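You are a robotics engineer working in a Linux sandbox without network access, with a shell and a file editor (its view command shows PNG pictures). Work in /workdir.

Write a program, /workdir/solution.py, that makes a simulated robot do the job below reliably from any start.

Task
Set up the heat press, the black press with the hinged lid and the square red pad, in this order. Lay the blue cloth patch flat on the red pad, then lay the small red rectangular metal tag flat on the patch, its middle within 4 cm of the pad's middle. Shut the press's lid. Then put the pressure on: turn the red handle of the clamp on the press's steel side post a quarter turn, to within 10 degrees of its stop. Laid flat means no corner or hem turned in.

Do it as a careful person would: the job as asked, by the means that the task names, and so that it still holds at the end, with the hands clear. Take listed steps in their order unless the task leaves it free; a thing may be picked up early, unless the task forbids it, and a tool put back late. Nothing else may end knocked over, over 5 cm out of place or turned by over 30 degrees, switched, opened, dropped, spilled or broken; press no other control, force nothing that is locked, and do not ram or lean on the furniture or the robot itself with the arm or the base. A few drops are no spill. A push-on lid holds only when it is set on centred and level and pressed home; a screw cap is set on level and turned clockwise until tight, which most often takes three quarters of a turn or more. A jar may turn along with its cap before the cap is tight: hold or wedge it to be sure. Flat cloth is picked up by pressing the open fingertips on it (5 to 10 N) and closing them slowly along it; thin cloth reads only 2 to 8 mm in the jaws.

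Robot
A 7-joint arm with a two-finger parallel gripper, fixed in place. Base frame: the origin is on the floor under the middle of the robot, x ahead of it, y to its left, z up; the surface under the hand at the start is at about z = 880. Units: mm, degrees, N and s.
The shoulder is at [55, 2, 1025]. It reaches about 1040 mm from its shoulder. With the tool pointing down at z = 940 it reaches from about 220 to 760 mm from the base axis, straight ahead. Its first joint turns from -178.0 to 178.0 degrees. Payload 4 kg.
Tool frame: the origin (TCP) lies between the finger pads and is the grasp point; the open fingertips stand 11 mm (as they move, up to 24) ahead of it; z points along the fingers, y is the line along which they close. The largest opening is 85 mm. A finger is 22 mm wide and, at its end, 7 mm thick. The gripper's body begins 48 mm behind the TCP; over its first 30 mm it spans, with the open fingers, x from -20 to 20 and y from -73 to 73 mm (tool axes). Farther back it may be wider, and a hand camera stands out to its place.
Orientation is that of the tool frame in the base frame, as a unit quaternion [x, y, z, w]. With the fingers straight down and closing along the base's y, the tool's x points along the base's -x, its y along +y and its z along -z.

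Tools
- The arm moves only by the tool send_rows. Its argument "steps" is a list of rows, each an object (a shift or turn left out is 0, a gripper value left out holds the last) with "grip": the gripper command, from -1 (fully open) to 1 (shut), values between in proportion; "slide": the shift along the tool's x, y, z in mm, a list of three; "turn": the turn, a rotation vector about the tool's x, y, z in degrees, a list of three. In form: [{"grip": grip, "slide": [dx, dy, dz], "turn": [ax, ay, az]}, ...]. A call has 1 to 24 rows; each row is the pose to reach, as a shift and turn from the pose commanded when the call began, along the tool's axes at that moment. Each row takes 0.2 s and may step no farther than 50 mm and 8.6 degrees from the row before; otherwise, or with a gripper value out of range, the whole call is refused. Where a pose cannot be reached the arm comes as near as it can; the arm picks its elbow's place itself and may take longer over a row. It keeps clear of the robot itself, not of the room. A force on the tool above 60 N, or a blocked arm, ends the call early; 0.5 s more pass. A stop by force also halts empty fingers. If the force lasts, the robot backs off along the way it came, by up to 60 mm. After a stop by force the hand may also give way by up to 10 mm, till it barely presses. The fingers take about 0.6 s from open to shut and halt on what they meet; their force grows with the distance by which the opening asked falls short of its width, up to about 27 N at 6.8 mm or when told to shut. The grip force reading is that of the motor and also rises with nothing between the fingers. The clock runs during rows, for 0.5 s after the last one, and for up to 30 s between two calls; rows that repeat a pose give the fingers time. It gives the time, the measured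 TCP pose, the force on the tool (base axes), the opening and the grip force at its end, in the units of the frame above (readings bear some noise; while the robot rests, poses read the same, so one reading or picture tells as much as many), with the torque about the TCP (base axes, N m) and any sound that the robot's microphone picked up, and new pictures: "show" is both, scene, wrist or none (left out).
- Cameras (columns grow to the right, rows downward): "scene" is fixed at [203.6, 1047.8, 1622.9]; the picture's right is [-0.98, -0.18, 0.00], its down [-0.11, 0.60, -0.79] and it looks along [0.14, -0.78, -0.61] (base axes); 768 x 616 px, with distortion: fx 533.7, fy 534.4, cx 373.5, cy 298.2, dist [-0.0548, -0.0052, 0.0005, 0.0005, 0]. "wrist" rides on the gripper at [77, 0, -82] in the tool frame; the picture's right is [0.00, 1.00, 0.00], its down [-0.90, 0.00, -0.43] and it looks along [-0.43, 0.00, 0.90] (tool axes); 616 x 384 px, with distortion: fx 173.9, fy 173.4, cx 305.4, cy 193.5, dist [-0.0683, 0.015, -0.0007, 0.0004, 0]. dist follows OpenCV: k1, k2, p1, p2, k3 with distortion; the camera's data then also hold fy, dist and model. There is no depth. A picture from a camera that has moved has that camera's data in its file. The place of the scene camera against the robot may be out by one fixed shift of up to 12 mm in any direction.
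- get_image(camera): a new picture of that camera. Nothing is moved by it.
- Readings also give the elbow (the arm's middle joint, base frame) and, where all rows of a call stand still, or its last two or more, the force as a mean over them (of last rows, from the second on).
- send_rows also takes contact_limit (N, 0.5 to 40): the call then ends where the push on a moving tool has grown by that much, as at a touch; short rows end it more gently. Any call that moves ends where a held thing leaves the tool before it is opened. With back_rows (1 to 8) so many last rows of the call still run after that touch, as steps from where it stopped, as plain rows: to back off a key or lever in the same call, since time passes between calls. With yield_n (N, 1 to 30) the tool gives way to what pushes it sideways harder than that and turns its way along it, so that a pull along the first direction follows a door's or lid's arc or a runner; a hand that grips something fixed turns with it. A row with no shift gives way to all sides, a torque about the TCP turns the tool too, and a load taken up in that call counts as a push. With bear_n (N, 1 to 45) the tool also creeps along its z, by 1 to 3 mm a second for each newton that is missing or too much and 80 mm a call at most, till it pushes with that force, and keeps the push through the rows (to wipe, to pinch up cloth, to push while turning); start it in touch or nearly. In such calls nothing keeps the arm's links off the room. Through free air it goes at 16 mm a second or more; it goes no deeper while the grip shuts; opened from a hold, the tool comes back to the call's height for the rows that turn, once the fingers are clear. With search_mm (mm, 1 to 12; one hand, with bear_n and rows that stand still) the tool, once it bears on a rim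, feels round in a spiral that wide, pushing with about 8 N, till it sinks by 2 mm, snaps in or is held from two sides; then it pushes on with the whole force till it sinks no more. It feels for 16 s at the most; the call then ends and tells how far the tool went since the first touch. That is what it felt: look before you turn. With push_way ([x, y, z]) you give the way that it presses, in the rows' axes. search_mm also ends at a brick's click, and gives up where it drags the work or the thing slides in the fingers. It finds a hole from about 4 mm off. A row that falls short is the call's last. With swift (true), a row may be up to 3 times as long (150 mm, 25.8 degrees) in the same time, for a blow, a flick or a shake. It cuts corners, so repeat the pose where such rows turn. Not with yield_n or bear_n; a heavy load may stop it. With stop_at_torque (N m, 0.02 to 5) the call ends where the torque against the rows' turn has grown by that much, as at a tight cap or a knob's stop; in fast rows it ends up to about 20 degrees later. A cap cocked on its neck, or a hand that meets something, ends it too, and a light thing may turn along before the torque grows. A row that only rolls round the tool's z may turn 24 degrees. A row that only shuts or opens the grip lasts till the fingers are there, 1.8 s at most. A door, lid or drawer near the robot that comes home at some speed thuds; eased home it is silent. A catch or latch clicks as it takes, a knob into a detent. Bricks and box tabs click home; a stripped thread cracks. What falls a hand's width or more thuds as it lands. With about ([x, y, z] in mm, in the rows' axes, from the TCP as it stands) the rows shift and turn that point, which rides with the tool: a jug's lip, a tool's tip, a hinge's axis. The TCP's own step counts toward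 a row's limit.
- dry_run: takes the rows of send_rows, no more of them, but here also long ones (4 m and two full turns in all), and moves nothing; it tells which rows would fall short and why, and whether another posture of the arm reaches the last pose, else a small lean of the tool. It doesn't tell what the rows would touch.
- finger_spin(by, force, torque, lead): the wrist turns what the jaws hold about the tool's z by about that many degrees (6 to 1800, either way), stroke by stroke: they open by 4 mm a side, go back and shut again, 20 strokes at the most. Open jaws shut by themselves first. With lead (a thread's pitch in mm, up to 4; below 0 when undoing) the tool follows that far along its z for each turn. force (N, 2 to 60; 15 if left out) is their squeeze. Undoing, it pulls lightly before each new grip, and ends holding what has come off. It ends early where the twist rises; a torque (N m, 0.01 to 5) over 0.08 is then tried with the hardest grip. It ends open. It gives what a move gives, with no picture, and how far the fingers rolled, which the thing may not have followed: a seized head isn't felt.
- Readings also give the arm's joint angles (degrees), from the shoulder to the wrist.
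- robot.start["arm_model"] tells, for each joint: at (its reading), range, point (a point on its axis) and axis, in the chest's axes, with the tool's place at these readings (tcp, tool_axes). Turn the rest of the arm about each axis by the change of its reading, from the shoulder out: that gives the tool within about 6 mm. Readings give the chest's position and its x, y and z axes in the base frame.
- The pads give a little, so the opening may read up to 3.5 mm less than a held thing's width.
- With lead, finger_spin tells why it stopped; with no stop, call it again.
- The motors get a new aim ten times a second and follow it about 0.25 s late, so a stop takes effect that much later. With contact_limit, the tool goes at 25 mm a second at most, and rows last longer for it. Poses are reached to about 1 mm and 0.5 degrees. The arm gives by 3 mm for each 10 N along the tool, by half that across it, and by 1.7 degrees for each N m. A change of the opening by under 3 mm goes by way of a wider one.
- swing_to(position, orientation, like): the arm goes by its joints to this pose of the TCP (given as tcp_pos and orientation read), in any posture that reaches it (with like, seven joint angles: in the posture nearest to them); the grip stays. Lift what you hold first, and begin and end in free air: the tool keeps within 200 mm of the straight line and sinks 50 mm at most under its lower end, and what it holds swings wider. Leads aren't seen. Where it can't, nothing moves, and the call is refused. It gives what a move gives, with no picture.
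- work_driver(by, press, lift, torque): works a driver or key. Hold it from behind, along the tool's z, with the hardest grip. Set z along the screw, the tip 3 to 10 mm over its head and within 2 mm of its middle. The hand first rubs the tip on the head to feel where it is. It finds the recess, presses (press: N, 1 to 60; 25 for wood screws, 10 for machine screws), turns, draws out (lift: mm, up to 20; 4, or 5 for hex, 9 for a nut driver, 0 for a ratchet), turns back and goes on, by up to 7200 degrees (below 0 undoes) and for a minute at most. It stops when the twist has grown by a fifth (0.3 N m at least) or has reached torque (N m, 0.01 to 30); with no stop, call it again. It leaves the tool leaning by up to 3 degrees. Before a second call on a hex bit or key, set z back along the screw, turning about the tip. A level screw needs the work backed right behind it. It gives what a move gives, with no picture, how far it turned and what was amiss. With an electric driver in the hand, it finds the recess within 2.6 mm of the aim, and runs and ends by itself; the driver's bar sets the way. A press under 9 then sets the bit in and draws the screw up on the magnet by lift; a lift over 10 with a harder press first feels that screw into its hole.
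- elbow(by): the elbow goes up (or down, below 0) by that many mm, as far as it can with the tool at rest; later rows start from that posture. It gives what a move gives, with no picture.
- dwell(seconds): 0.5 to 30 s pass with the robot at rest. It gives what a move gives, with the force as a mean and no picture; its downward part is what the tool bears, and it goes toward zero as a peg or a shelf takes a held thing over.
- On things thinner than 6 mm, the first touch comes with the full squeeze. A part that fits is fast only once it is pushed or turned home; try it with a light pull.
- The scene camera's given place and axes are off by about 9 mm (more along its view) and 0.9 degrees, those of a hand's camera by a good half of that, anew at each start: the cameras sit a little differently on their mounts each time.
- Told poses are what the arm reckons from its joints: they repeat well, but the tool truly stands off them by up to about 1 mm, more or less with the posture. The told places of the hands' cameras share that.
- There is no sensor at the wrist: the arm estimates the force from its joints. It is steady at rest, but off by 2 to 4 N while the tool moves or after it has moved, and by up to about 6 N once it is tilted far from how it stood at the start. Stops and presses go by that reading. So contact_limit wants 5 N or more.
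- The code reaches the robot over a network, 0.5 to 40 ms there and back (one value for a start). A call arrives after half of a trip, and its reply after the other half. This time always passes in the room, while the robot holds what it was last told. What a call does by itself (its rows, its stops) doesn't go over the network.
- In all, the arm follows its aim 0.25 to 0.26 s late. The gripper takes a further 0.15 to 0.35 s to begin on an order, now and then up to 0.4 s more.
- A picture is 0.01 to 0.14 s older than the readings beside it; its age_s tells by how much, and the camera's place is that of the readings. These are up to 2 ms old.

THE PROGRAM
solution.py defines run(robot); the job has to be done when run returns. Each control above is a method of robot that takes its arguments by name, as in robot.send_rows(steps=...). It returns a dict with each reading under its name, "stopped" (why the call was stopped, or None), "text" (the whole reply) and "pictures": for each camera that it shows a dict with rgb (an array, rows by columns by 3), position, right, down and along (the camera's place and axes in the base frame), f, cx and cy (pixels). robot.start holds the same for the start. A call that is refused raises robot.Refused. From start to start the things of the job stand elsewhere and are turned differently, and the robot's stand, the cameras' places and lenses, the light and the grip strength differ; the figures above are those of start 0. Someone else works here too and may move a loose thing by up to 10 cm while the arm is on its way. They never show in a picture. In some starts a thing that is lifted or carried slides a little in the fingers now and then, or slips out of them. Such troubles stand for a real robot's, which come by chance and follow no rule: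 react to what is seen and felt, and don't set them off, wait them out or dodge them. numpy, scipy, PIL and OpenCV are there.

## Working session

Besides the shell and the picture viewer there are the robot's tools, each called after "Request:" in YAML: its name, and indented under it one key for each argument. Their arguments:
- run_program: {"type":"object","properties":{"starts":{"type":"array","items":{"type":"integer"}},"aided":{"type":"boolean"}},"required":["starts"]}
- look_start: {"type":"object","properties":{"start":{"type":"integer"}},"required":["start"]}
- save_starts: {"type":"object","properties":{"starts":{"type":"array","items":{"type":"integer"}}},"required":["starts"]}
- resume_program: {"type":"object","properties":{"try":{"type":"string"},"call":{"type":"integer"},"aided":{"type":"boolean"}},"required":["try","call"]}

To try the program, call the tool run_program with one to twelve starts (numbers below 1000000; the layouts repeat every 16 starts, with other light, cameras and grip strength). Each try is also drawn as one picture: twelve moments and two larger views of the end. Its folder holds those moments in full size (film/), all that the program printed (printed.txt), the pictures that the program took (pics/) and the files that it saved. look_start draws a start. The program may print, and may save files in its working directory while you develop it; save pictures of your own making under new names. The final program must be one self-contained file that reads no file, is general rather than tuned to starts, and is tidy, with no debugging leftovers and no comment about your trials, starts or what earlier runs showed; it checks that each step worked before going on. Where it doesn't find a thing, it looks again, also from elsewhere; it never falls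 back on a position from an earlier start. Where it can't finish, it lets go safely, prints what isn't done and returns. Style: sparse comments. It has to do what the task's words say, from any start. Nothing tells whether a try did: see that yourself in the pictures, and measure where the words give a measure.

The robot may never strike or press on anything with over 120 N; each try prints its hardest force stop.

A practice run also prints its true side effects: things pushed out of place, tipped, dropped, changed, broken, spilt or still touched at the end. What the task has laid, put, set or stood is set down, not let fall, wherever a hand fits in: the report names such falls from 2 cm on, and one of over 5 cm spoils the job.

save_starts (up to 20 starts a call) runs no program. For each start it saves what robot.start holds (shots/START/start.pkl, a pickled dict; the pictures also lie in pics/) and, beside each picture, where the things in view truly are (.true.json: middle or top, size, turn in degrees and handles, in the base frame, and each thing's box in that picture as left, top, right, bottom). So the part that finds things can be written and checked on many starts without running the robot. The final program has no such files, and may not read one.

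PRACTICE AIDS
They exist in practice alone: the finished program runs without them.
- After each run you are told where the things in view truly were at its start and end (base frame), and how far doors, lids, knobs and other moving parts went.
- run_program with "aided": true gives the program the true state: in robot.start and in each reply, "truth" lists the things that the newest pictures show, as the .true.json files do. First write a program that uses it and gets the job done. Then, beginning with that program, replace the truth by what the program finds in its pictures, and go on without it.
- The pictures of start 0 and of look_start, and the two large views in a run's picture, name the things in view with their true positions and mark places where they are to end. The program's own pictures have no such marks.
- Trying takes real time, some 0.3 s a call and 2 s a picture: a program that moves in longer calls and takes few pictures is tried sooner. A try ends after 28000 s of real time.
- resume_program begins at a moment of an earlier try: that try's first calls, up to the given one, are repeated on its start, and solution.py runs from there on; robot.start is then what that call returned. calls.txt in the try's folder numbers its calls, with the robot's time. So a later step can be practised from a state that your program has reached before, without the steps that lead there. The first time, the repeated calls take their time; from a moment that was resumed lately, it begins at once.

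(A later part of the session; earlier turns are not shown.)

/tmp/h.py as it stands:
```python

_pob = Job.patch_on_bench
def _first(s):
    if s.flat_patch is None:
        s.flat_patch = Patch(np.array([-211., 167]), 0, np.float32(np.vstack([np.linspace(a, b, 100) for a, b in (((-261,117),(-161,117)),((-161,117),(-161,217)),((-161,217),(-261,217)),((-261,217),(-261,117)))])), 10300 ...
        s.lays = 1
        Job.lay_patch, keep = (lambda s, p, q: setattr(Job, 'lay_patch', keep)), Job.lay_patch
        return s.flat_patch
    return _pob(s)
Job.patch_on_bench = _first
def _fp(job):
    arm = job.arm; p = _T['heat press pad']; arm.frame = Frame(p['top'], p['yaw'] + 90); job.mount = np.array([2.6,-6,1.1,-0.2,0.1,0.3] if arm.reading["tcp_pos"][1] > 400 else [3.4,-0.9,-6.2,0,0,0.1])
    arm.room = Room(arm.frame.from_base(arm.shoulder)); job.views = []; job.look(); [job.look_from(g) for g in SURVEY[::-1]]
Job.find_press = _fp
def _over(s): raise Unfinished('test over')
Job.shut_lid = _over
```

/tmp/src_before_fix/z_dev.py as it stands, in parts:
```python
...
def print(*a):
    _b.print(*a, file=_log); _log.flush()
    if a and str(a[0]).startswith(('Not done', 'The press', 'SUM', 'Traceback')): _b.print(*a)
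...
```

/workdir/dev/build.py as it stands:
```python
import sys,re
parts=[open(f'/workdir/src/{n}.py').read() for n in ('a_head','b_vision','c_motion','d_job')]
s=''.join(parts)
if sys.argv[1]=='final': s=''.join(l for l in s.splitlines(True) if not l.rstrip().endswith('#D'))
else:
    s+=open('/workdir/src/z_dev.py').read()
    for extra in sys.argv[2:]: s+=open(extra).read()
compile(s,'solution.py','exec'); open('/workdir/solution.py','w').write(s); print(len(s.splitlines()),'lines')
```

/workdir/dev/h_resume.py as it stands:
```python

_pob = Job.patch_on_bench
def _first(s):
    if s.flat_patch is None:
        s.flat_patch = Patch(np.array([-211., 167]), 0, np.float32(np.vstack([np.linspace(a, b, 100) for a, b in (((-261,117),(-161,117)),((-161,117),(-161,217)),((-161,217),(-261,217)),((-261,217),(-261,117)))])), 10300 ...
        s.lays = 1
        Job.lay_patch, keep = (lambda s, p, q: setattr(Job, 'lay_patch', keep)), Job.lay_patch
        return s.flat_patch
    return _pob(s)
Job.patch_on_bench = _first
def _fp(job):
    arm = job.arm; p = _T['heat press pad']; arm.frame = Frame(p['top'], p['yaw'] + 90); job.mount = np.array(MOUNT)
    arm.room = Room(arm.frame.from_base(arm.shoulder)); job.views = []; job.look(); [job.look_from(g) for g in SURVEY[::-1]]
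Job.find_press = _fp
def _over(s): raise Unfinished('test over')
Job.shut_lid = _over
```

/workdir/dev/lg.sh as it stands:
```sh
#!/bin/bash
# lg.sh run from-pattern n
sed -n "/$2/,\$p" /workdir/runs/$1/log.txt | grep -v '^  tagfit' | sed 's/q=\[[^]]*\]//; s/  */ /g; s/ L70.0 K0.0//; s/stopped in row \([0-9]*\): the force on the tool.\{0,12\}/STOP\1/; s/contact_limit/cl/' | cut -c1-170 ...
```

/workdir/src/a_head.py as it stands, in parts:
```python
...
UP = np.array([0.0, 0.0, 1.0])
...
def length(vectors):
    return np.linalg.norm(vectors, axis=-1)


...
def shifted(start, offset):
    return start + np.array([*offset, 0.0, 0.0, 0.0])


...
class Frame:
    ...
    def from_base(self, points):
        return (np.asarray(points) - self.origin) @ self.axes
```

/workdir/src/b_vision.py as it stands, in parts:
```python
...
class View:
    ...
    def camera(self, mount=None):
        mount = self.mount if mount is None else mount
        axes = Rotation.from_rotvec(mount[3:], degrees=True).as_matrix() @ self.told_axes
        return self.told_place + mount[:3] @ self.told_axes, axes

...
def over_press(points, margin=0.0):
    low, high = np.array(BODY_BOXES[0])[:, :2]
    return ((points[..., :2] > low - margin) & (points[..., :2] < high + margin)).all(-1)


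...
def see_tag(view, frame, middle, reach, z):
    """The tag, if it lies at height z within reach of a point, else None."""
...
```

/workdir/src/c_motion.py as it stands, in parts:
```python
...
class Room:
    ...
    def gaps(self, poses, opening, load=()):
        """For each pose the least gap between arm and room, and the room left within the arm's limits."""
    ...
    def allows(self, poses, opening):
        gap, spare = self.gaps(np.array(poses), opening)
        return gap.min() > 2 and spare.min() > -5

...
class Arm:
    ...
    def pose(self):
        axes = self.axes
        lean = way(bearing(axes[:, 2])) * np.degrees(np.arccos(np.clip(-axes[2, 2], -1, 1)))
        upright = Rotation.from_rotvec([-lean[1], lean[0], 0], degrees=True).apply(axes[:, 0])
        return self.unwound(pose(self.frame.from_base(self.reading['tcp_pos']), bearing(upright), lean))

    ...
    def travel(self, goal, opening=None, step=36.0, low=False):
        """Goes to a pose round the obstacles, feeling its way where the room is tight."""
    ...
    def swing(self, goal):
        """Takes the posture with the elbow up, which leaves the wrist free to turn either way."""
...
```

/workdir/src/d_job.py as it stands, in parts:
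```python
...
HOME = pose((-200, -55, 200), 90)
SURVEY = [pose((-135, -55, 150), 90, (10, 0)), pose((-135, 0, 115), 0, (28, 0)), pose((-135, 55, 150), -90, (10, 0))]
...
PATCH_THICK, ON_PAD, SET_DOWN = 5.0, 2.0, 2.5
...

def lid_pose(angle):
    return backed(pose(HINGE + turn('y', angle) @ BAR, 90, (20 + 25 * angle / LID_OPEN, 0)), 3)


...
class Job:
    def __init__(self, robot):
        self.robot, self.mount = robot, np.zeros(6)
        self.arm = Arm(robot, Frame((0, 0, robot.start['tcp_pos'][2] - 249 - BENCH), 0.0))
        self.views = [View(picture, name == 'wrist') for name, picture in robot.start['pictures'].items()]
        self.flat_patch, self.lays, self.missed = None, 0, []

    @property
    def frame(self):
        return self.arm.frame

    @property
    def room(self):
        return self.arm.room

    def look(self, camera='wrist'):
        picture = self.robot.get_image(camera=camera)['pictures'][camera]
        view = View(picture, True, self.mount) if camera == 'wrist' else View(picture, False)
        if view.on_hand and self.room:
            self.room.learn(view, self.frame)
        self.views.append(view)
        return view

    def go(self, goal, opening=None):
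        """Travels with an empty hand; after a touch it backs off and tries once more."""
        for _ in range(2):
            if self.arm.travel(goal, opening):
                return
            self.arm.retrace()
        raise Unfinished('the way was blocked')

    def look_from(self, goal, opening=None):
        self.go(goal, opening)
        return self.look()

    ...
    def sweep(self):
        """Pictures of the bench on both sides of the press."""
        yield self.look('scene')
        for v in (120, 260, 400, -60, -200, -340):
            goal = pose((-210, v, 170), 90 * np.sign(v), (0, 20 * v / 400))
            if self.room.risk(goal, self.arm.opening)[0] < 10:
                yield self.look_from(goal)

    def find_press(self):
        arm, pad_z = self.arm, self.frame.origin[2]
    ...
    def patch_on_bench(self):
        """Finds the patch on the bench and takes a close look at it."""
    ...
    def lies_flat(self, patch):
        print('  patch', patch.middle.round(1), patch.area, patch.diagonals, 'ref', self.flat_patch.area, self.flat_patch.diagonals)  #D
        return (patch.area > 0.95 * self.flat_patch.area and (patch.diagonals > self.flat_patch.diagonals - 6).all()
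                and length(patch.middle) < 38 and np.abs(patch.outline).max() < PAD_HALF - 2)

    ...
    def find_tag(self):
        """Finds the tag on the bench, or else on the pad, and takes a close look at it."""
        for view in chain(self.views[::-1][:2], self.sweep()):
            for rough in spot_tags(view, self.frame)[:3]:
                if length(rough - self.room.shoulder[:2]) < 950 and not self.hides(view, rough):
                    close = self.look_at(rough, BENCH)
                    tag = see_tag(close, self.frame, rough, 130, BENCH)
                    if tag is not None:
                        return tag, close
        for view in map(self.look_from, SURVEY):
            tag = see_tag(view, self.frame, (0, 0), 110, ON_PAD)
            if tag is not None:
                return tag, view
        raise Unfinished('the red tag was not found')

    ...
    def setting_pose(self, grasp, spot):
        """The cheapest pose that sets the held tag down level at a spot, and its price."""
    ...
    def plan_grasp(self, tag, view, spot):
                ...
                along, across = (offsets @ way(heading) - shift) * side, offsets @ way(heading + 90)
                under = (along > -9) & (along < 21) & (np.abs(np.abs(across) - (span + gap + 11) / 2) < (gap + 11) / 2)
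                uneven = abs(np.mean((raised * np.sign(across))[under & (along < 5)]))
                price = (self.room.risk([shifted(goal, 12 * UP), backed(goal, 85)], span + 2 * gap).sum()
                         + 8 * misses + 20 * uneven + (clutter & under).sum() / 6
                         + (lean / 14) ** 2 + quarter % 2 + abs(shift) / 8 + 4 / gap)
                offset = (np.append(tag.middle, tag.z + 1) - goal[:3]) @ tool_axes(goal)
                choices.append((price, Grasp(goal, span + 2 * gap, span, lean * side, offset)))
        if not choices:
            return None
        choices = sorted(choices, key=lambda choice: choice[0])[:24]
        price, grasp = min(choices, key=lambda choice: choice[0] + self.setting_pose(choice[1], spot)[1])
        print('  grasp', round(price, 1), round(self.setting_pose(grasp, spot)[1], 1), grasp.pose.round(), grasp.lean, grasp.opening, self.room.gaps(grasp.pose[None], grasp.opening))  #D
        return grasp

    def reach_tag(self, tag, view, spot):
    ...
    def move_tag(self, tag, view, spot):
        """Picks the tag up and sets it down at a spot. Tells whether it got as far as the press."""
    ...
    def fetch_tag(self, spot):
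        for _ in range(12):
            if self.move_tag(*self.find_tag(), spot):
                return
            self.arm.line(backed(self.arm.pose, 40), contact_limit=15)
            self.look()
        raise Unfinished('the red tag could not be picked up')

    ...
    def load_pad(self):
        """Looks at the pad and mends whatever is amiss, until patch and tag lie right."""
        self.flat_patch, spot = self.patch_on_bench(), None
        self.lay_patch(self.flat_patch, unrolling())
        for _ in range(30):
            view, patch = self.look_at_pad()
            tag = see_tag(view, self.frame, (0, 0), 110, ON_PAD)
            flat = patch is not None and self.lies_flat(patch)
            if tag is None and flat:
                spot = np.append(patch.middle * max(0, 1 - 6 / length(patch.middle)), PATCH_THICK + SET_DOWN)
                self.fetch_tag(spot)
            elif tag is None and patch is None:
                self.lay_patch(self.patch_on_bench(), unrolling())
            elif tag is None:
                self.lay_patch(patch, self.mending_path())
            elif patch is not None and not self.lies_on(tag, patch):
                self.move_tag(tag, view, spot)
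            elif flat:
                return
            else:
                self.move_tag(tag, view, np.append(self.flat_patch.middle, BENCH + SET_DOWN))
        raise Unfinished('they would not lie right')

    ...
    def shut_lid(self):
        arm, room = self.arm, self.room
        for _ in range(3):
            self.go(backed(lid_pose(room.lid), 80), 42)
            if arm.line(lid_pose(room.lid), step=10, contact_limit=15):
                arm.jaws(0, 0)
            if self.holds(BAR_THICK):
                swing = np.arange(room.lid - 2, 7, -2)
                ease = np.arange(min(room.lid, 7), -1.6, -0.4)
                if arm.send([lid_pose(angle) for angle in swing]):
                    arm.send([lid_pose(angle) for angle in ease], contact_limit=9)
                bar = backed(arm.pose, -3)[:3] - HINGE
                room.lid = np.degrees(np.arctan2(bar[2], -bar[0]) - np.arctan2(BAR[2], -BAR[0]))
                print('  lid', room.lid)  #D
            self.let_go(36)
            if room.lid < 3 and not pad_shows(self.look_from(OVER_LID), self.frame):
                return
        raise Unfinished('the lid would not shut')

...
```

Request:
resume_program:
  try: "019_start22"
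  call: 38
  aided: true

```text
start 22: the program ran to its end; ended at 232 s after 108 calls; force stops 0; side effects: none; picture: runs/024_start22/film.png
truly, at the start (base frame, mm): blue cloth patch middle [324.0, 397.0, 883.0], its own corners [[274.0, 451.0, 883.0], [274.0, 352.0, 886.0], [372.0, 344.0, 884.0], [372.0, 443.0, 885.0]], 100% lying open; heat press pad top [535.0, 230.0, 952.0], turned -90.0 degrees; red aluminium tag middle [551.0, 490.0, 881.0], turned -87.0 degrees; heat press lid middle [630.0, 230.0, 1102.0], turned to 70.0 degrees (shut 0.0, open 70.0); heat press clamp lever middle [476.0, 69.0, 1014.0], turned to 0.0 degrees (shut 0.0, open 90.0); heat press clamp sleeve middle [480.0, 114.0, 1024.0], slid to -0.0 (shut 0.0, open 10.0); scrap granulator lid middle [574.0, -160.0, 1106.0], turned to -0.0 degrees (shut 0.0, open 100.0); swarf brush middle [450.0, 30.0, 897.0], turned -90.0 degrees; scrap granulator front roller middle [567.0, -160.0, 1033.0], turned to -0.0 degrees (shut 0.0, open 360.0); red failed print middle [340.0, -125.0, 893.0], turned -88.0 degrees; heat press power switch middle [417.0, 145.0, 915.0], turned to -0.0 degrees (shut 0.0, open 24.0); scrap granulator rear roller middle [592.0, -160.0, 1033.0], turned to -0.0 degrees (shut 0.0, open 360.0); yellow failed print middle [340.0, -175.0, 893.0], turned -87.0 degrees; failed prints tray middle [340.0, -200.0, 889.0], turned -90.0 degrees; green failed print middle [340.0, -225.0, 893.0], turned -91.0 degrees; heat press heat dial middle [412.0, 210.0, 917.0], turned to 0.0 degrees (shut 0.0, open 240.0)
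truly, at the end (base frame, mm): blue cloth patch middle [527.0, 227.0, 955.0], its own corners [[483.0, 286.0, 955.0], [473.0, 188.0, 958.0], [570.0, 169.0, 956.0], [580.0, 268.0, 957.0]], 100% lying open; heat press pad top [535.0, 230.0, 952.0], turned -90.0 degrees; red aluminium tag middle [470.0, 316.0, 953.0], turned 112.0 degrees; heat press lid middle [630.0, 230.0, 1102.0], turned to 70.0 degrees (shut 0.0, open 70.0); heat press clamp lever middle [476.0, 69.0, 1014.0], turned to 0.0 degrees (shut 0.0, open 90.0); heat press clamp sleeve middle [480.0, 114.0, 1024.0], slid to -0.0 (shut 0.0, open 10.0); heat press heat dial middle [412.0, 210.0, 917.0], turned to 0.0 degrees (shut 0.0, open 240.0); heat press power switch middle [417.0, 145.0, 915.0], turned to -0.0 degrees (shut 0.0, open 24.0); heat press middle [560.0, 227.0, 967.0], turned -90.0 degrees; white cloth patch middle [324.0, 267.0, 883.0], its own corners [[274.0, 321.0, 884.0], [274.0, 222.0, 883.0], [372.0, 214.0, 883.0], [372.0, 313.0, 883.0]], 100% lying open; swarf brush middle [450.0, 30.0, 897.0], turned -90.0 degrees; badge press lever middle [536.0, 560.0, 1146.0], turned to -0.0 degrees (shut 0.0, open 80.0); badge press ram middle [540.0, 600.0, 1036.0], slid to -0.0 (shut 0.0, open 43.0); heat press plug middle [808.0, 180.0, 980.0], turned -90.0 degrees; heat press cord middle [762.0, 199.0, 900.0]; scrap granulator lid middle [574.0, -160.0, 1106.0], turned to -0.0 degrees (shut 0.0, open 100.0)
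truly, parts that move: heat press lid turns from 0 (shut) to 70 (open) degrees: 70 at the start, 70 to 70 on the way, 70 at the end; heat press clamp lever turns from 0 (shut) to 90 (open) degrees: 0 at the start, 0 to 0 on the way, 0 at the end; heat press clamp sleeve slides from 0 (shut) to 10 (open) mm: -0 at the start, -0 to -0 on the way, -0 at the end; scrap granulator lid turns from 0 (shut) to 100 (open) degrees: -0 at the start, -0 to -0 on the way, -0 at the end; scrap granulator front roller turns from 0 (shut) to 360 (open) degrees: -0 at the start, -0 to -0 on the way, -0 at the end; heat press power switch turns from 0 (shut) to 24 (open) degrees: -0 at the start, -0 to -0 on the way, -0 at the end; scrap granulator rear roller turns from 0 (shut) to 360 (open) degrees: -0 at the start, -0 to -0 on the way, -0 at the end; heat press heat dial turns from 0 (shut) to 240 (open) degrees: 0 at the start, 0 to 0 on the way, 0 at the end
SUM tag err [-1.  1.  0.] 0.0
SUM tag err [-1.   0.7  0. ] 1.0
SUM tag err [-0.2 -0.4  0. ] 2.0
SUM tag err [-1.5  3.7  0. ] 0.0
Not done: lay the patch and the tag; shut the lid; turn the clamp (the way was blocked).
SUM end C[-8,-3,3]1.0 T[-65,86,1]y112t0 L70.0 K0.0 cpu 13
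```

Request:
resume_program:
  try: "019_start30"
  call: 43
  aided: true

```text
start 30: the program ran to its end; ended at 91 s after 10 calls; force stops 0; side effects: tag red doesn't lie flat; picture: runs/025_start30/film.png
truly, at the start (base frame, mm): blue cloth patch middle [324.0, 447.0, 883.0], its own corners [[274.0, 501.0, 883.0], [274.0, 402.0, 886.0], [372.0, 394.0, 884.0], [372.0, 493.0, 885.0]], 100% lying open; heat press pad top [535.0, 280.0, 952.0], turned -90.0 degrees; red aluminium tag middle [522.0, 470.0, 881.0], turned -106.0 degrees; heat press lid middle [630.0, 280.0, 1102.0], turned to 70.0 degrees (shut 0.0, open 70.0); heat press clamp lever middle [476.0, 119.0, 1014.0], turned to 0.0 degrees (shut 0.0, open 90.0); heat press clamp sleeve middle [480.0, 164.0, 1024.0], slid to -0.0 (shut 0.0, open 10.0); scrap granulator lid middle [574.0, -110.0, 1106.0], turned to -0.0 degrees (shut 0.0, open 100.0); red failed print middle [340.0, -75.0, 893.0], turned -88.0 degrees; swarf brush middle [450.0, 80.0, 897.0], turned -90.0 degrees; yellow failed print middle [340.0, -125.0, 893.0], turned -87.0 degrees; failed prints tray middle [340.0, -150.0, 889.0], turned -90.0 degrees; heat press power switch middle [417.0, 195.0, 915.0], turned to -0.0 degrees (shut 0.0, open 24.0); green failed print middle [340.0, -175.0, 893.0], turned -91.0 degrees; scrap granulator flake box middle [571.0, -110.0, 915.0], slid to 0.0 (shut 0.0, open 100.0); white failed print middle [340.0, -225.0, 893.0], turned -96.0 degrees; heat press heat dial middle [412.0, 260.0, 917.0], turned to 0.0 degrees (shut 0.0, open 240.0)
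truly, at the end (base frame, mm): blue cloth patch middle [529.0, 280.0, 955.0], its own corners [[478.0, 333.0, 955.0], [480.0, 234.0, 957.0], [579.0, 228.0, 955.0], [577.0, 327.0, 957.0]], 100% lying open; heat press pad top [535.0, 280.0, 952.0], turned -90.0 degrees; red aluminium tag middle [516.0, 346.0, 956.0], turned -130.0 degrees; heat press lid middle [630.0, 280.0, 1102.0], turned to 70.0 degrees (shut 0.0, open 70.0); heat press clamp lever middle [476.0, 119.0, 1014.0], turned to 0.0 degrees (shut 0.0, open 90.0); heat press clamp sleeve middle [480.0, 164.0, 1024.0], slid to -0.0 (shut 0.0, open 10.0); heat press power switch middle [417.0, 195.0, 915.0], turned to -0.0 degrees (shut 0.0, open 24.0); heat press heat dial middle [412.0, 260.0, 917.0], turned to 0.0 degrees (shut 0.0, open 240.0); heat press middle [560.0, 277.0, 967.0], turned -90.0 degrees; swarf brush middle [450.0, 80.0, 897.0], turned -90.0 degrees; white cloth patch middle [324.0, 317.0, 883.0], its own corners [[274.0, 371.0, 884.0], [274.0, 272.0, 883.0], [372.0, 264.0, 883.0], [373.0, 363.0, 883.0]], 100% lying open; scrap granulator lid middle [574.0, -110.0, 1106.0], turned to -0.0 degrees (shut 0.0, open 100.0); red failed print middle [340.0, -75.0, 893.0], turned -88.0 degrees; scrap granulator flake box middle [571.0, -110.0, 915.0], slid to 0.0 (shut 0.0, open 100.0); badge press lever middle [536.0, 610.0, 1146.0], turned to -0.0 degrees (shut 0.0, open 80.0); yellow failed print middle [340.0, -125.0, 893.0], turned -87.0 degrees
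truly, parts that move: heat press lid turns from 0 (shut) to 70 (open) degrees: 70 at the start, 70 to 70 on the way, 70 at the end; heat press clamp lever turns from 0 (shut) to 90 (open) degrees: 0 at the start, 0 to 0 on the way, 0 at the end; heat press clamp sleeve slides from 0 (shut) to 10 (open) mm: -0 at the start, -0 to -0 on the way, -0 at the end; scrap granulator lid turns from 0 (shut) to 100 (open) degrees: -0 at the start, -0 to -0 on the way, -0 at the end; heat press power switch turns from 0 (shut) to 24 (open) degrees: -0 at the start, -0 to -0 on the way, -0 at the end; scrap granulator flake box slides from 0 (shut) to 100 (open) mm: 0 at the start, 0 to 0 on the way, 0 at the end; heat press heat dial turns from 0 (shut) to 240 (open) degrees: 0 at the start, 0 to 0 on the way, 0 at the end; badge press lever turns from 0 (shut) to 80 (open) degrees: -0 at the start, -0 to -0 on the way, -0 at the end
Traceback (most recent call last):
  File "solution.py", line 1076, in run
    try: _run(_Proxy(robot))
         ~~~~^^^^^^^^^^^^^^^
  File "solution.py", line 1021, in run
    step()
    ~~~~^^
  File "solution.py", line 958, in load_pad
    self.move_tag(tag, view, spot)
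    ~~~~~~~~~~~~~^^^^^^^^^^^^^^^^^
  File "solution.py", line 906, in move_tag
    arm, grasp = self.arm, self.pick_tag(tag, view, spot)
                           ~~~~~~~~~~~~~^^^^^^^^^^^^^^^^^
  File "solution.py", line 887, in pick_tag
    arm, grasp = self.arm, self.reach_tag(tag, view, spot)
                           ~~~~~~~~~~~~~~^^^^^^^^^^^^^^^^^
  File "solution.py", line 864, in reach_tag
    grasp = self.plan_grasp(tag, view, spot)
  File "solution.py", line 856, in plan_grasp
    price, grasp = min(choices, key=lambda choice: choice[0] + self.setting_pose(choice[1], spot)[1])
                   ~~~^^^^^^^^^^^^^^^^^^^^^^^^^^^^^^^^^^^^^^^^^^^^^^^^^^^^^^^^^^^^^^^^^^^^^^^^^^^^^^^
  File "solution.py", line 856, in <lambda>
    price, grasp = min(choices, key=lambda choice: choice[0] + self.setting_pose(choice[1], spot)[1])
                                                               ~~~~~~~~~~~~~~~~~^^^^^^^^^^^^^^^^^
  File "solution.py", line 822, in setting_pose
    goals = np.array([self.arm.unwound(tip_at(spot, heading, grasp.lean * way(heading), grasp.offset))
                                       ~~~~~~^^^^^^^^^^^^^^^^^^^^^^^^^^^^^^^^^^^^^^^^^^^^^^^^^^^^^^^^
  File "solution.py", line 579, in tip_at
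    goal = pose(point, heading, lean)
  File "solution.py", line 63, in pose
    return np.array([*point, heading, *lean], float)
                    ^^^^^^^^^^^^^^^^^^^^^^^^
TypeError: Value after * must be an iterable, not NoneType

SUM end C[-6,0,3]1.0 T[-19,66,4]y-130t6 L70.0 K0.0 cpu 1
```

```bash
cd /workdir && dev/lg.sh 024_start22 'patch' 300 | grep -v 'pic wrist $\|  patch\|^ patch\|still' | sed 's/C\[[^ ]* //' | cut -c1-150
```

```text
[10] pic scene 
travel [-12. 142. 78. 90. 12. 9.] 6 gap,spare [39, 125]
[11] send_6 t=87 p=[ 522 373 1030] F=[ 0 -2 0] o=55.9 
 drag [ 34. 177. -47. 60. 15. 0.] [-60. 0. 0.] (array([19., 19.]), array([104.2, 144.6]))
travel [ 34. 177. 28. 60. 15. 0.] 6 gap,spare [34, 78]
[13] send_6 t=90 p=[569 407 981] F=[ 1 -2 1] o=0.0 
[14] send_3 {'cl': 12} t=93 p=[569 407 917] F=[0 0 2] o=0.0 
[15] send_12 {'cl': 6} t=95 p=[570 407 907] F=[ 0 -1 2] o=0.0 STOP9
[16] send_13 {'cl': 18} t=98 p=[509 407 907] F=[ 3 -1 4] o=0.0 T[-13,174,-71]y-90t0
[17] send_2 t=99 p=[509 406 926] F=[ 0 0 -1] o=0.0 T[-14,174,-71]y-90t0
[18] send_3 t=100 p=[509 406 925] F=[ 0 0 -1] o=42.1 
[19] send_3 {'cl': 20} t=103 p=[498 406 969] F=[ 1 -1 0] o=42.1 
[20] send_2 {'cl': 15} t=105 p=[ 487 406 1007] F=[1 0 0] o=42.1 
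travel [-32. 146. 78. 60. 0. 0.] 2 gap,spare [40, 61]
[22] send_2 t=106 p=[ 504 377 1031] F=[0 0 0] o=42.1 
 grasp 71.6 53.9 [-14. 166. -46. -90. -0. -14.] 14 44.0 (array([18.]), array([39.]))
travel [-14. 186. 36. -90. -0. -14.] 30 gap,spare [8, -1]
[24] send_24 t=112 p=[ 405 415 1075] F=[1 0 1] o=43.9 
[25] send_5 t=114 p=[ 498 416 1005] F=[0 0 0] o=43.9 
[26] send_1 {'cl': 14} t=115 p=[521 416 989] F=[0 0 1] o=43.9 
SUM tag err [-1. 1. 0.] 0.0
[28] send_6 t=117 p=[519 393 915] F=[0 0 1] o=43.9 
[30] send_11 {'cl': 5.0} t=119 p=[520 393 904] F=[ 1 -2 3] o=43.9 STOP7
 touch [ 0. -0.1 -1.3 0. 0. -0.3]
[31] send_1 t=120 p=[520 393 904] F=[ 0 -2 6] o=43.9 
[32] send_3 t=122 p=[520 394 906] F=[ 1 -1 5] o=29.6 T[-15,174,-71]y-90t0
[33] send_3 t=123 p=[520 393 935] F=[ 1 -1 -1] o=18.7 T[-14,174,-71]y-89t1
[34] send_3 t=124 p=[520 393 935] F=[ 1 -1 0] o=42.1 T[-14,174,-71]y-89t0
[35] send_3 {'cl': 20} t=126 p=[520 404 978] F=[ 0 -1 0] o=42.1 
[36] send_2 {'cl': 15} t=128 p=[ 520 414 1018] F=[1 0 0] o=42.1 
travel [-14. 210. 78. -90. 0. 0.] 2 gap,spare [30, 0]
[38] send_2 t=130 p=[ 520 440 1030] F=[ 0 -2 0] o=42.1 
 grasp 15.6 53.9 [-14. 162. -46. -88. 0. -14.] 14 44.0 (array([20.]), array([43.2]))
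travel [-15. 182. 36. -88. 0. -14.] 3 gap,spare [13, 4]
[40] send_3 t=132 p=[521 413 988] F=[ 1 -2 1] o=43.9 
SUM tag err [-1. 0.7 0. ] 1.0
[42] send_6 t=135 p=[520 392 915] F=[ 1 -1 0] o=43.9 
[44] send_11 {'cl': 5.0} t=136 p=[520 392 905] F=[ 0 -1 3] o=43.9 STOP7
 touch [-0.2 -0.3 -1.1 0.4 0.2 -0.1]
[45] send_1 t=137 p=[520 392 904] F=[-1 -1 4] o=43.9 
[46] send_3 t=139 p=[520 393 906] F=[-1 0 6] o=29.6 T[-15,174,-71]y-89t0
[47] send_3 t=140 p=[520 392 936] F=[ 1 -1 -1] o=29.6 T[-15,173,-42]y-89t0
travel [ 0. -12. 53. -90. -0. -14.] 20 gap,spare [-7, 51]
 stations [[-14, 162, -16, -88, 1, -14], [-165, 160, -16, -88, 1, -14], [-165, 160, 53, -88, 1, -14], [0, -12, 53, -90, 0, -14]]
[48] send_18 t=143 p=[ 376 385 1006] F=[ 1 -1 0] o=18.5 stopped in row 12: the held thing left the tool; t T[-265,109,-71]y2t0
[49] send_3 t=145 p=[ 375 386 1005] F=[ 1 -1 0] o=42.4 
[50] send_3 {'cl': 20} t=147 p=[ 374 397 1049] F=[ 1 -1 0] o=42.4 
[51] send_2 {'cl': 15} t=149 p=[ 374 406 1088] F=[ 0 -1 -1] o=42.4 
travel [-265. 144. 78. -90. 0. 0.] 4 gap,spare [132, 40]
[53] send_4 t=151 p=[ 270 374 1029] F=[1 0 1] o=42.4 
 grasp 3.9 2.9 [-266. 110. -50. -90. 0. 19.] -19 74.0 (array([16.]), array([70.4]))
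travel [-266. 82. 30. -90. 0. 19.] 3 gap,spare [96, 63]
[55] send_3 t=153 p=[269 312 983] F=[1 0 1] o=74.4 
SUM tag err [-0.2 -0.4 0. ] 2.0
[57] send_6 t=155 p=[270 340 910] F=[ 0 -2 1] o=74.4 
[59] send_11 {'cl': 5.0} t=157 p=[270 340 898] F=[-1 0 2] o=74.4 STOP9
 touch [ 0.6 0.2 -3.3 -0.1 0.1 -0. ]
[60] send_3 t=159 p=[273 341 902] F=[ 3 -1 7] o=59.5 T[-261,111,-71]y3t0
[61] send_3 t=160 p=[270 340 930] F=[ 1 0 -2] o=59.5 T[-265,110,-43]y3t1
travel [ 1. -1. 48. 135. 13. -13.] 48 gap,spare [27, 101]
 stations [[-265, 110, -22, -86, -1, 19], [-165, 160, -22, 135, 13, -13], [-165, 160, 48, 135, 13, -13], [1, -1, 48, 135, 13, -13]]
[62] send_24 t=166 p=[338 376 930] F=[ 0 -1 0] o=48.4 stopped in row 24: the held thing left the tool; t T[-199,141,-71]y126t0
[63] send_3 t=168 p=[338 376 930] F=[ 0 -1 0] o=60.3 
[64] send_3 {'cl': 20} t=170 p=[331 378 975] F=[ 0 -1 0] o=60.3 
[65] send_2 {'cl': 15} t=172 p=[ 325 380 1015] F=[0 1 0] o=60.3 
travel [-216. 113. 78. 60. 0. 0.] 2 gap,spare [98, 151]
[67] send_2 t=173 p=[ 319 343 1030] F=[0 1 0] o=60.3 
 grasp 2.5 0.6 [-198. 143. -46. 126. 11. -15.] -19 44.0 (array([20.3]), array([179.1]))
travel [-215. 166. 34. 126. 11. -15.] 12 gap,spare [89, 124]
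[69] send_12 t=177 p=[321 396 986] F=[ 0 -2 1] o=44.5 
SUM tag err [-1.5 3.7 0. ] 0.0
[71] send_6 t=179 p=[334 374 915] F=[0 0 0] o=43.9 
[73] send_11 {'cl': 5.0} t=181 p=[334 375 905] F=[0 0 2] o=43.9 STOP8
 touch [-0.2 -0.1 -0.9 -0.2 0. 0.1]
[74] send_1 t=182 p=[334 375 905] F=[ 0 -1 3] o=43.9 
[75] send_3 t=184 p=[334 376 907] F=[-1 0 7] o=29.1 T[-199,142,-71]y125t0
[76] send_3 t=185 p=[333 375 936] F=[ 1 0 -1] o=29.6 T[-199,141,-42]y125t0
travel [ -0. 0. 53. 135. 13. -13.] 15 gap,spare [27, 113]
 stations [[-202, 145, -16, 126, 11, -15], [-165, 160, -16, 126, 11, -15], [-165, 160, 53, 126, 11, -15], [0, 0, 53, 135, 13, -13]]
[77] send_15 t=188 p=[ 465 300 1006] F=[ 1 -1 1] o=18.5 stopped in row 12: the held thing left the tool; t T[-65,86,1]y112t0
[78] send_3 t=190 p=[ 462 303 1006] F=[ 0 -2 0] o=42.4 
[79] send_3 {'cl': 20} t=192 p=[ 453 313 1048] F=[ 0 -1 0] o=42.4 
travel [-50. -52. 80. 90. 15. 0.] 8 gap,spare [31, 129]
[80] send_8 t=194 p=[ 485 177 1031] F=[0 0 0] o=42.4 
[82] pic scene 
travel [-210. 120. 170. 90. 0. 6.] 7 gap,spare [59, 109]
[83] send_7 t=197 p=[ 325 351 1123] F=[ 0 -2 1] o=42.4 
travel [-210. 260. 170. 90. 0. 13.] 4 gap,spare [111, 86]
[85] send_4 t=199 p=[ 325 490 1122] F=[0 0 1] o=42.4 
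travel [-185. 439. 78. 90. 6. 14.] 6 gap,spare [68, 7]
[87] send_6 t=201 p=[ 349 668 1030] F=[0 0 0] o=42.4 
travel [-210. 400. 170. 90. 0. 20.] 3 gap,spare [74, 13]
[89] send_3 t=204 p=[ 326 631 1121] F=[0 0 1] o=42.4 
travel [-184. 438. 78. 90. 6. 14.] 3 gap,spare [68, 8]
[91] send_3 t=205 p=[ 351 668 1031] F=[0 0 1] o=42.4 
travel [-210. -60. 170. -90. 0. -3.] 27 gap,spare [44, 18]
[93] send_24 t=211 p=[ 327 226 1111] F=[1 0 1] o=42.4 
[94] send_3 t=212 p=[ 326 169 1122] F=[0 1 1] o=42.4 
travel [-210. -200. 170. -90. 0. -10.] 4 gap,spare [110, 88]
[96] send_4 t=214 p=[ 324 30 1123] F=[0 0 0] o=42.4 
travel [-210. -340. 170. -90. 0. -17.] 4 gap,spare [129, 91]
[98] send_4 t=216 p=[ 325 -110 1122] F=[0 0 0] o=42.4 
travel [-135. -55. 150. 90. 10. 0.] 27 gap,spare [67, 111]
[100] send_24 t=222 p=[ 391 143 1103] F=[ 1 -1 0] o=42.4 
[101] send_3 t=223 p=[ 401 176 1102] F=[ 1 -1 0] o=42.4 
 grasp 2.4 0.7 [-65. 89. 28. 113. 7. -17.] -19 44.0 (array([22.3]), array([115.7]))
travel [-76. 115. 108. 113. 7. -17.] 6 gap,spare [74, 59]
[103] send_6 t=225 p=[ 428 254 1082] F=[ 0 -1 1] o=43.7 ['out of reach, approached as far as the arm can: row 3 (row 3: joint 1 at its end (1 is at th
[104] send_3 t=226 p=[ 421 232 1089] F=[1 1 1] o=43.7 
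travel [-76. 115. 108. 113. 7. -17.] 4 gap,spare [74, 59]
[105] send_4 t=227 p=[ 428 254 1082] F=[ 0 -1 1] o=43.7 ['out of reach, approached as far as the arm can: row 1 (row 1: joint 1 at its end (1 is at th
[106] send_3 t=228 p=[ 421 232 1088] F=[2 0 0] o=43.7 
[107] send_3 t=230 p=[ 421 232 1089] F=[2 0 0] o=45.2 
[108] send_3 {'cl': 20} t=232 p=[ 412 237 1133] F=[ 1 -1 0] o=44.7 
Not done: lay the patch and the tag; shut the lid; turn the clamp (the way was blocked).
SUM end T[-65,86,1]y112t0 cpu 13
```

```bash
cd /workdir && grep -o '^\[[0-9]*\]\|q=\[[^]]*\]' runs/024_start22/log.txt | tr '\n' ' ' | sed 's/\[[0-9]*\] \(\[[0-9]*\] q\)/\1/g; s/  */ /g; s/\] \[/]\n[/g' | awk 'NR%3==0 || NR>58' | tr '\n' ' '; echo; sed -n '/^\[81\]/,/^\[82\]/p' runs/024_start22/log.txt; ls runs/024_start22/pics | tail -32 | tr '\n' ' '; grep -n 'get_image' runs/024_start22/calls.txt | tail -12 | tr '\n' ' '
```

```text
[6] q=[52 3 22 94 4 74 60] [11] q=[ 53 30 24 73 -14 64 62] [15] q=[ 58 48 32 67 -16 59 29] [18] q=[ 65 41 33 77 -14 56 25] [22] q=[ 52 40 27 53 -17 89 30] [26] q=[ 56 62 55 23 -36 112 -123] [31] q=[ 63 62 57 46 -35 95 -115] [34] q=[ 62 60 57 43 -34 98 -116] [38] q=[ 53 53 42 31 -33 103 -123] [44] q=[ 60 59 44 47 -24 91 -117] [47] q=[ 59 57 44 44 -24 95 -118] [50] q=[ 77 41 48 57 -18 100 -125] [55] q=[ 93 4 52 120 -24 47 -117] [60] q=[ 83 19 44 124 -47 39 -91] [63] q=[72 27 19 96 0 56 10] [67] q=[66 18 19 89 -6 74 13] [73] q=[70 35 8 88 13 66 57] [76] q=[70 32 8 86 13 70 58] [79] q=[54 28 8 72 15 83 82] [81] [83] q=[56 14 9 77 -6 86 43] [85] q=[61 26 5 61 -9 83 34] [87] q=[68 54 9 26 -7 86 26] [89] q=[ 64 42 4 34 -12 86 27] [91] q=[68 54 7 26 -7 86 25] [93] q=[ 78 5 41 90 -2 86 -107] [94] q=[ 76 0 43 92 2 89 -123] [96] q=[ 75 -10 48 99 16 92 -118] [98] q=[ 71 -18 55 102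 31 93 -107] [100] q=[142 -37 68 97 43 97 -2] [101] q=[149 -41 68 95 48 98 12] [103] q=[175 -40 91 82 51 102 23] [104] q=[168 -38 87 86 48 99 21] [105] q=[176 -40 92 81 50 102 24] [106] q=[168 -38 87 86 48 99 21] [107] q=[168 -38 87 86 48 99 21] [108] q=[170 -35 86 79 47 104 24]  
[81] pic wrist 
  patch [-5.  -2.5] 10647.75 [136.8 147.9] ref 10300 [134. 145.]
  tagfit 0 0.0 [-146. -146.]
  patch [-5.  -2.5] 10647.75 [136.8 147.9] ref 10300 [134. 145.]
[82] pic scene 
119_wrist.json 119_wrist.png 128_wrist.json 128_wrist.png 130_wrist.json 130_wrist.png 133_wrist.json 133_wrist.png 135_wrist.json 135_wrist.png 145_wrist.json 145_wrist.png 146_scene.json 146_scene.png 148_wrist.json 148_wrist.png 150_wrist.json 150_wrist.png 152_wrist.json 152_wrist.png 154_wrist.json 154_wrist.png 157_wrist.json 157_wrist.png 160_wrist.json 160_wrist.png 162_wrist.json 162_wrist.png 164_wrist.json 164_wrist.png 168_wrist.json 168_wrist.png 110:110 179.1 s get_image 119:119 193.9 s get_image 120:120 194.5 s get_image 122:122 196.9 s get_image 124:124 199.2 s get_image 126:126 201.3 s get_image 128:128 203.6 s get_image 130:130 204.9 s get_image 133:133 211.8 s get_image 135:135 214.1 s get_image 137:137 215.7 s get_image 140:140 223.1 s get_image 
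```

```bash
cd /workdir && ls runs/024_start22/pics | grep png | tr '\n' ' ' | tail -c 400; python3 -c "
import cv2,numpy as np
a=cv2.imread('runs/024_start22/pics/145_wrist.png'); b=cv2.imread('runs/024_start22/pics/168_wrist.png'); cv2.imwrite('/tmp/v.png',np.hstack([a,b]))"
```

```text
ene.png 064_wrist.png 076_wrist.png 078_wrist.png 083_wrist.png 085_wrist.png 095_wrist.png 097_wrist.png 099_wrist.png 102_wrist.png 112_wrist.png 114_wrist.png 117_wrist.png 119_wrist.png 128_wrist.png 130_wrist.png 133_wrist.png 135_wrist.png 145_wrist.png 146_scene.png 148_wrist.png 150_wrist.png 152_wrist.png 154_wrist.png 157_wrist.png 160_wrist.png 162_wrist.png 164_wrist.png 168_wrist.png 
```

View /tmp/v.png

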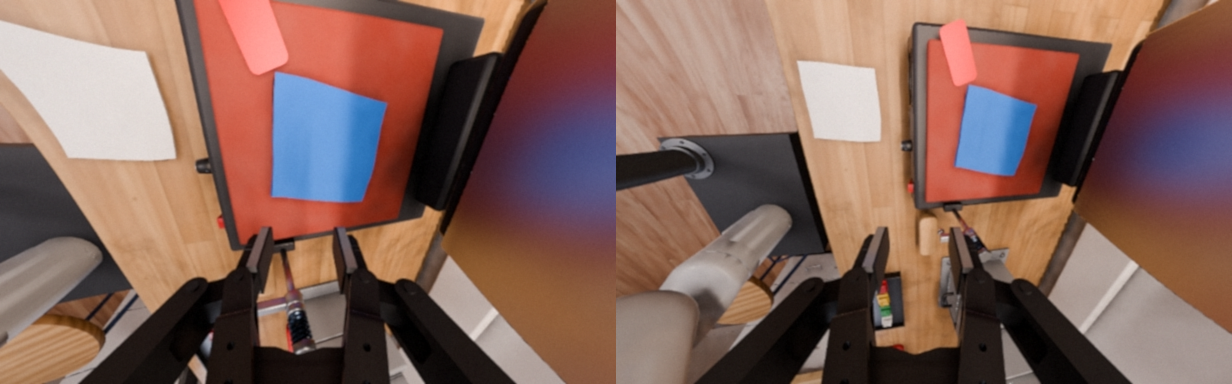

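```bash
cd /workdir && python3 - <<'E'
import glob,re,numpy as np
for f in sorted(glob.glob('runs/0[12][0-9]_*/log.txt')):
    if int(f[5:8])<13: continue
    L=[l for l in open(f) if 'q=[' in l]
    q=np.array([[int(x) for x in re.search(r'q=\[([^]]*)\]',l).group(1).split()] for l in L])
    k=next((i for i,l in enumerate(L) if 'swing' in l),0); q=q[k:]
    if len(q): print(f[5:-8], 'J1',q[:,0].min(),q[:,0].max(),'J2',q[:,1].min(),'J3',q[:,2].min(),q[:,2].max(),'J7',q[:,6].min(),q[:,6].max(), 'short',sum('out of reach' in l for l in L), end=' | ')
E
```

```text
013_start0 J1 33 80 J2 -7 J3 -15 44 J7 -143 156 short 0 | 013_start13 J1 -42 11 J2 -1 J3 -12 31 J7 -116 152 short 0 | 013_start14 J1 18 62 J2 4 J3 -9 19 J7 -138 106 short 0 | 013_start15 J1 13 67 J2 1 J3 -7 31 J7 -127 91 short 0 | 013_start2 J1 -5 62 J2 -7 J3 -54 4 J7 -145 143 short 0 | 013_start8 J1 9 68 J2 -1 J3 -30 11 J7 -136 146 short 0 | 014_start1 J1 9 69 J2 4 J3 -5 31 J7 -127 89 short 0 | 014_start10 J1 -2 68 J2 0 J3 -46 -2 J7 -142 138 short 0 | 014_start11 J1 17 69 J2 8 J3 -5 36 J7 -126 140 short 0 | 014_start12 J1 20 71 J2 -6 J3 -14 18 J7 -144 88 short 0 | 014_start3 J1 23 64 J2 -1 J3 -14 36 J7 -136 141 short 0 | 014_start4 J1 12 69 J2 -1 J3 -17 14 J7 -134 138 short 0 | 014_start7 J1 9 63 J2 -6 J3 -27 6 J7 -142 144 short 0 | 014_start9 J1 13 64 J2 -6 J3 -19 9 J7 -142 134 short 0 | 015_start16 J1 33 92 J2 -6 J3 -16 74 J7 -144 68 short 0 | 015_start19 J1 7 61 J2 -1 J3 -32 8 J7 -136 120 short 0 | 015_start21 J1 -18 166 J2 -33 J3 -41 116 J7 -114 85 short 0 | 015_start24 J1 18 72 J2 -1 J3 -38 36 J7 -138 149 short 0 | 015_start27 J1 40 68 J2 10 J3 6 44 J7 -124 68 short 0 | 015_start29 J1 -49 6 J2 -1 J3 -30 19 J7 -118 130 short 0 | 016_start29 J1 -29 -18 J2 8 J3 4 7 J7 63 79 short 0 | 017_start29 J1 -38 -7 J2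 -8 J3 -15 41 J7 78 85 short 0 | 018_start29 J1 -39 -19 J2 6 J3 -10 9 J7 60 85 short 0 | 019_start17 J1 20 79 J2 1 J3 -5 43 J7 -123 155 short 0 | 019_start22 J1 18 58 J2 1 J3 -45 20 J7 -136 134 short 0 | 019_start25 J1 22 133 J2 -28 J3 -31 111 J7 -144 126 short 0 | 019_start30 J1 36 85 J2 -10 J3 -5 96 J7 -136 140 short 0 | 019_start31 J1 14 57 J2 6 J3 -16 23 J7 -125 68 short 0 | 020_start31 J1 25 37 J2 9 J3 2 9 J7 53 67 short 0 | 021_start31 J1 18 36 J2 9 J3 -18 6 J7 51 143 short 0 | 022_start31 J1 22 76 J2 16 J3 -4 34 J7 -121 85 short 0 | 023_start18 J1 7 58 J2 -6 J3 -37 5 J7 -143 130 short 0 | 023_start22 J1 4 58 J2 -1 J3 -20 20 J7 -135 88 short 0 | 023_start26 J1 3 57 J2 -1 J3 -28 3 J7 -138 144 short 0 | 023_start31 J1 16 70 J2 5 J3 -3 43 J7 -125 92 short 0 | 024_start22 J1 40 176 J2 -41 J3 4 92 J7 -133 82 short 2 | 025_start30 J1 61 89 J2 6 J3 37 53 J7 -123 65 short 0 | 
```

```bash
cd /workdir && python3 - <<'E'
p='src/d_job.py'; s=open(p).read()
def rep(a,b):
    global s
    assert s.count(a)==1,(s.count(a),a)
    s=s.replace(a,b)
rep('''        for _ in range(2):
            if self.arm.travel(goal, opening):
''','''        for _ in range(3):
            if self.arm.twisted and self.room.lid > 3:
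                self.arm.travel(HOME)
                self.arm.swing(HOME)
            if self.arm.travel(goal, opening):
''')
rep('"""Travels with an empty hand; after a touch it backs off and tries once more."""','"""Travels with an empty hand; after a touch it backs off and tries again."""')
rep("if self.arm.twisted and self.room.lid > 3:","if self.arm.twisted:")
rep('''        """Pictures of the bench on both sides of the press."""
        yield self.look('scene')
''','''        """Pictures of the pad and of the bench on both sides of the press."""
        yield self.look('scene')
        yield self.look_from(SURVEY[0])
''')
rep('''                yield self.look_from(goal)
''','''                yield self.look_from(goal)
        yield from map(self.look_from, SURVEY[1:])
''')
rep('''        for view in map(self.look_from, SURVEY):
            tag = see_tag(view, self.frame, (0, 0), 110, ON_PAD)
            if tag is not None:
                return tag, view
''','''            if over_press(self.frame.from_base(view.camera()[0]), 45):
                tag = see_tag(view, self.frame, (0, 0), 110, ON_PAD)
                if tag is not None:
                    return tag, view
''')
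rep('''"""Finds the tag on the bench, or else on the pad, and takes a close look at it."""''','''"""Finds the tag, on the bench or on the pad, and takes a close look at it."""''')
# spot
rep('''        self.flat_patch, spot = self.patch_on_bench(), None
''','''        self.flat_patch = self.patch_on_bench()
''')
rep('''            flat = patch is not None and self.lies_flat(patch)
            if tag is None and flat:
                spot = np.append(patch.middle * max(0, 1 - 6 / length(patch.middle)), PATCH_THICK + SET_DOWN)
                self.fetch_tag(spot)
''','''            flat = patch is not None and self.lies_flat(patch)
            if tag is None and flat:
                self.fetch_tag(tag_spot(patch))
''')
rep("self.move_tag(tag, view, spot)\n            elif flat","self.move_tag(tag, view, tag_spot(patch))\n            elif flat")
rep('''def lid_pose(angle):''','''def tag_spot(patch):
    """Where the tag goes: near the middles of both patch and pad."""
    return np.append(patch.middle * (1 - 6 / max(length(patch.middle), 6)), PATCH_THICK + SET_DOWN)


def lid_pose(angle):''')
# only grasps that can be set down
rep('''        if not choices:
            return None
        choices = sorted(choices, key=lambda choice: choice[0])[:24]
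        price, grasp = min(choices, key=lambda choice: choice[0] + self.setting_pose(choice[1], spot)[1])
''','''        best = (np.inf, None)
        for price, grasp in sorted(choices, key=lambda choice: choice[0]):
            if price < best[0]:
                goal, setting = self.setting_pose(grasp, spot)
                if price + setting < best[0] and self.room.allows([goal, shifted(goal, 20 * UP)], grasp.opening):
                    best = (price + setting, grasp)
        price, grasp = best  #D
        if grasp is None: return None  #D
''')
rep('''self.room.gaps(grasp.pose[None], grasp.opening))  #D
        return grasp
''','''self.room.gaps(grasp.pose[None], grasp.opening))  #D
        return best[1]
''')
open(p,'w').write(s)
p='src/c_motion.py'; s=open(p).read()
rep('''    @property
    def axes(self):''','''    @property
    def twisted(self):
        return abs(self.reading['joint angles'][2]) > 65

    @property
    def axes(self):''')
open(p,'w').write(s)
E
python3 dev/t1.py | cut -c1-150; OMP_NUM_THREADS=1 timeout 550 python3 /tmp/t2.py
```

```text
0 sh [-430. -228.   73.] C [-211.  167.] pinch 90.0 [1, 1, 1] T [-89. 437.] (np.float64(195.0), -19, 60.0) pad [1, 1, 0, 0] 0.1
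1 sh [-530. -228.   73.] C [-211.  167.] pinch 90.0 [0, 1, 1] T [-122.  380.] (np.float64(62.0), 35, 30.0) pad [1, 1, 0, 0] 0.2
2 sh [-430. -228.   73.] C [-211.  167.] pinch 90.0 [1, 1, 1] T [-94. 278.] (np.float64(219.0), -19, 60.0) pad [1, 1, 0, 0] 0.1
3 sh [-480. -228.   73.] C [-211.  167.] pinch 90.0 [0, 1, 1] T [-103.  402.] (np.float64(192.0), -24, 30.0) pad [1, 1, 0, 0] 0.1
4 sh [-480. -228.   73.] C [-211.  167.] pinch 90.0 [0, 1, 1] T [-228.  328.] (np.float64(186.0), -19, 60.0) pad [1, 1, 0, 0] 0.3
5 sh [-425.  -86.   73.] C [-211.  167.] pinch 90.0 [0, 1, 1] T [-228.  261.] (np.float64(91.0), -19, 30.0) pad [1, 1, 0, 0] 0.4
6 sh [-480. -228.   73.] C [-211.  167.] pinch 90.0 [0, 1, 1] T [ 16. 260.] (np.float64(-87.0), -14, 30.0) pad [1, 1, 0, 0] 0.1
7 sh [-430. -228.   73.] C [-211.  167.] pinch 90.0 [1, 1, 1] T [-57. 226.] (np.float64(217.0), -19, 60.0) pad [1, 1, 0, 0] 0.1
8 sh [-480. -228.   73.] C [-211.  167.] pinch 90.0 [0, 1, 1] T [-260.  441.] (np.float64(237.0), -19, 30.0) pad [1, 1, 0, 0] 0.2
9 sh [-430. -228.   73.] C [-211.  167.] pinch 90.0 [1, 1, 1] T [-98. 252.] (np.float64(189.0), -19, 60.0) pad [1, 1, 0, 0] 0.2
10 sh [-480. -228.   73.] C [-211.  167.] pinch 90.0 [0, 1, 1] T [-137.  349.] (np.float64(193.0), -19, 60.0) pad [1, 1, 0, 0] 0.2
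11 sh [-530. -278.   73.] C [-211.  167.] pinch 90.0 [1, 0, 1] T [-114.  233.] (np.float64(178.0), -19, 60.0) pad [1, 1, 0, 0] 0.2
12 sh [-430. -228.   73.] C [-211.  167.] pinch 90.0 [1, 1, 1] T [-156.  281.] (np.float64(113.0), -19, 30.0) pad [1, 1, 0, 0] 0.2
13 sh [-541. -133.   73.] C [-211.  167.] pinch 45.0 [1, 1, 0] T [-105.  402.] (np.float64(188.0), -24, 30.0) pad [1, 1, 0, 0] 0.1
14 sh [-480. -278.   73.] C [-211.  167.] pinch 90.0 [1, 0, 1] T [-13. 190.] (np.float64(164.0), -19, 60.0) pad [1, 1, 0, 0] 0.2
15 sh [-530. -228.   73.] C [-211.  167.] pinch 90.0 [0, 1, 1] T [-127.  439.] (np.float64(51.0), 35, 30.0) pad [1, 1, 0, 0] 0.2
21 of 640 3 fail
  0 [-49. 492.] y101 [-46, -39]h120l[32, 32]
  0 [-66. 506.] y68 [-30, -52]h120l[32, 32] [-30, -52]h150l[21, 21]
  0 [-16. 501.] y126 FAIL
  0 [-93. 517.] y82 [-10, -59]h210l[21, 21] [-30, -52]h180l[21, 21]
  0 [-75. 531.] y71 [-30, -52]h60l[21, 21]
  0 [-21. 507.] y138 FAIL
  1 [-89. 465.] y-91 [-30, -52]h180l[32, 32]
  1 [-84. 458.] y-127 [-46, -39]h180l[32, 32]
  1 [-62. 443.] y-129 FAIL
  2 [-45. 271.] y139 [-56, -21]h210l[21, 21]
  3 [-99. 499.] y-20 [-10, -59]h210l[21, 21] [-30, -52]h210l[21, 21]
  6 [ 86. 254.] y-75 [-56, -21]h30l[21, 21]
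  6 [ 27. 164.] y-84 [-56, 21]h270l[15, 0]
  6 [ 48. 178.] y-53 [-60, 0]h120l[15, 0]
  6 [ 73. 243.] y-96 [-56, -21]h330l[11, 11]
  6 [ 59. 215.] y-116 [-56, -21]h0l[15, 0]
  6 [ 38. 180.] y-79 [-60, 0]h120l[15, 0] [-60, 0]h120l[0, 0]
  14 [ 77. 193.] y-129 [-60, 0]h0l[15, 0]
  14 [ 83. 198.] y-120 [-60, 0]h0l[15, 0]
  15 [-108.  500.] y-170 [-10, -59]h210l[21, 21]
  15 [-46. 490.] y-118 [-46, -39]h120l[32, 32] [-30, -52]h150l[21, 21]
```

```bash
cd /workdir && sed 's/MOUNT/[2.6,-6,1.1,-0.2,0.1,0.3] if p["top"][1] < 250 else [3.4,-0.9,-6.2,0,0,0.1]/' dev/h_resume.py > /tmp/h.py; python3 dev/build.py dev /tmp/h.py
```

```text
1112 lines
```

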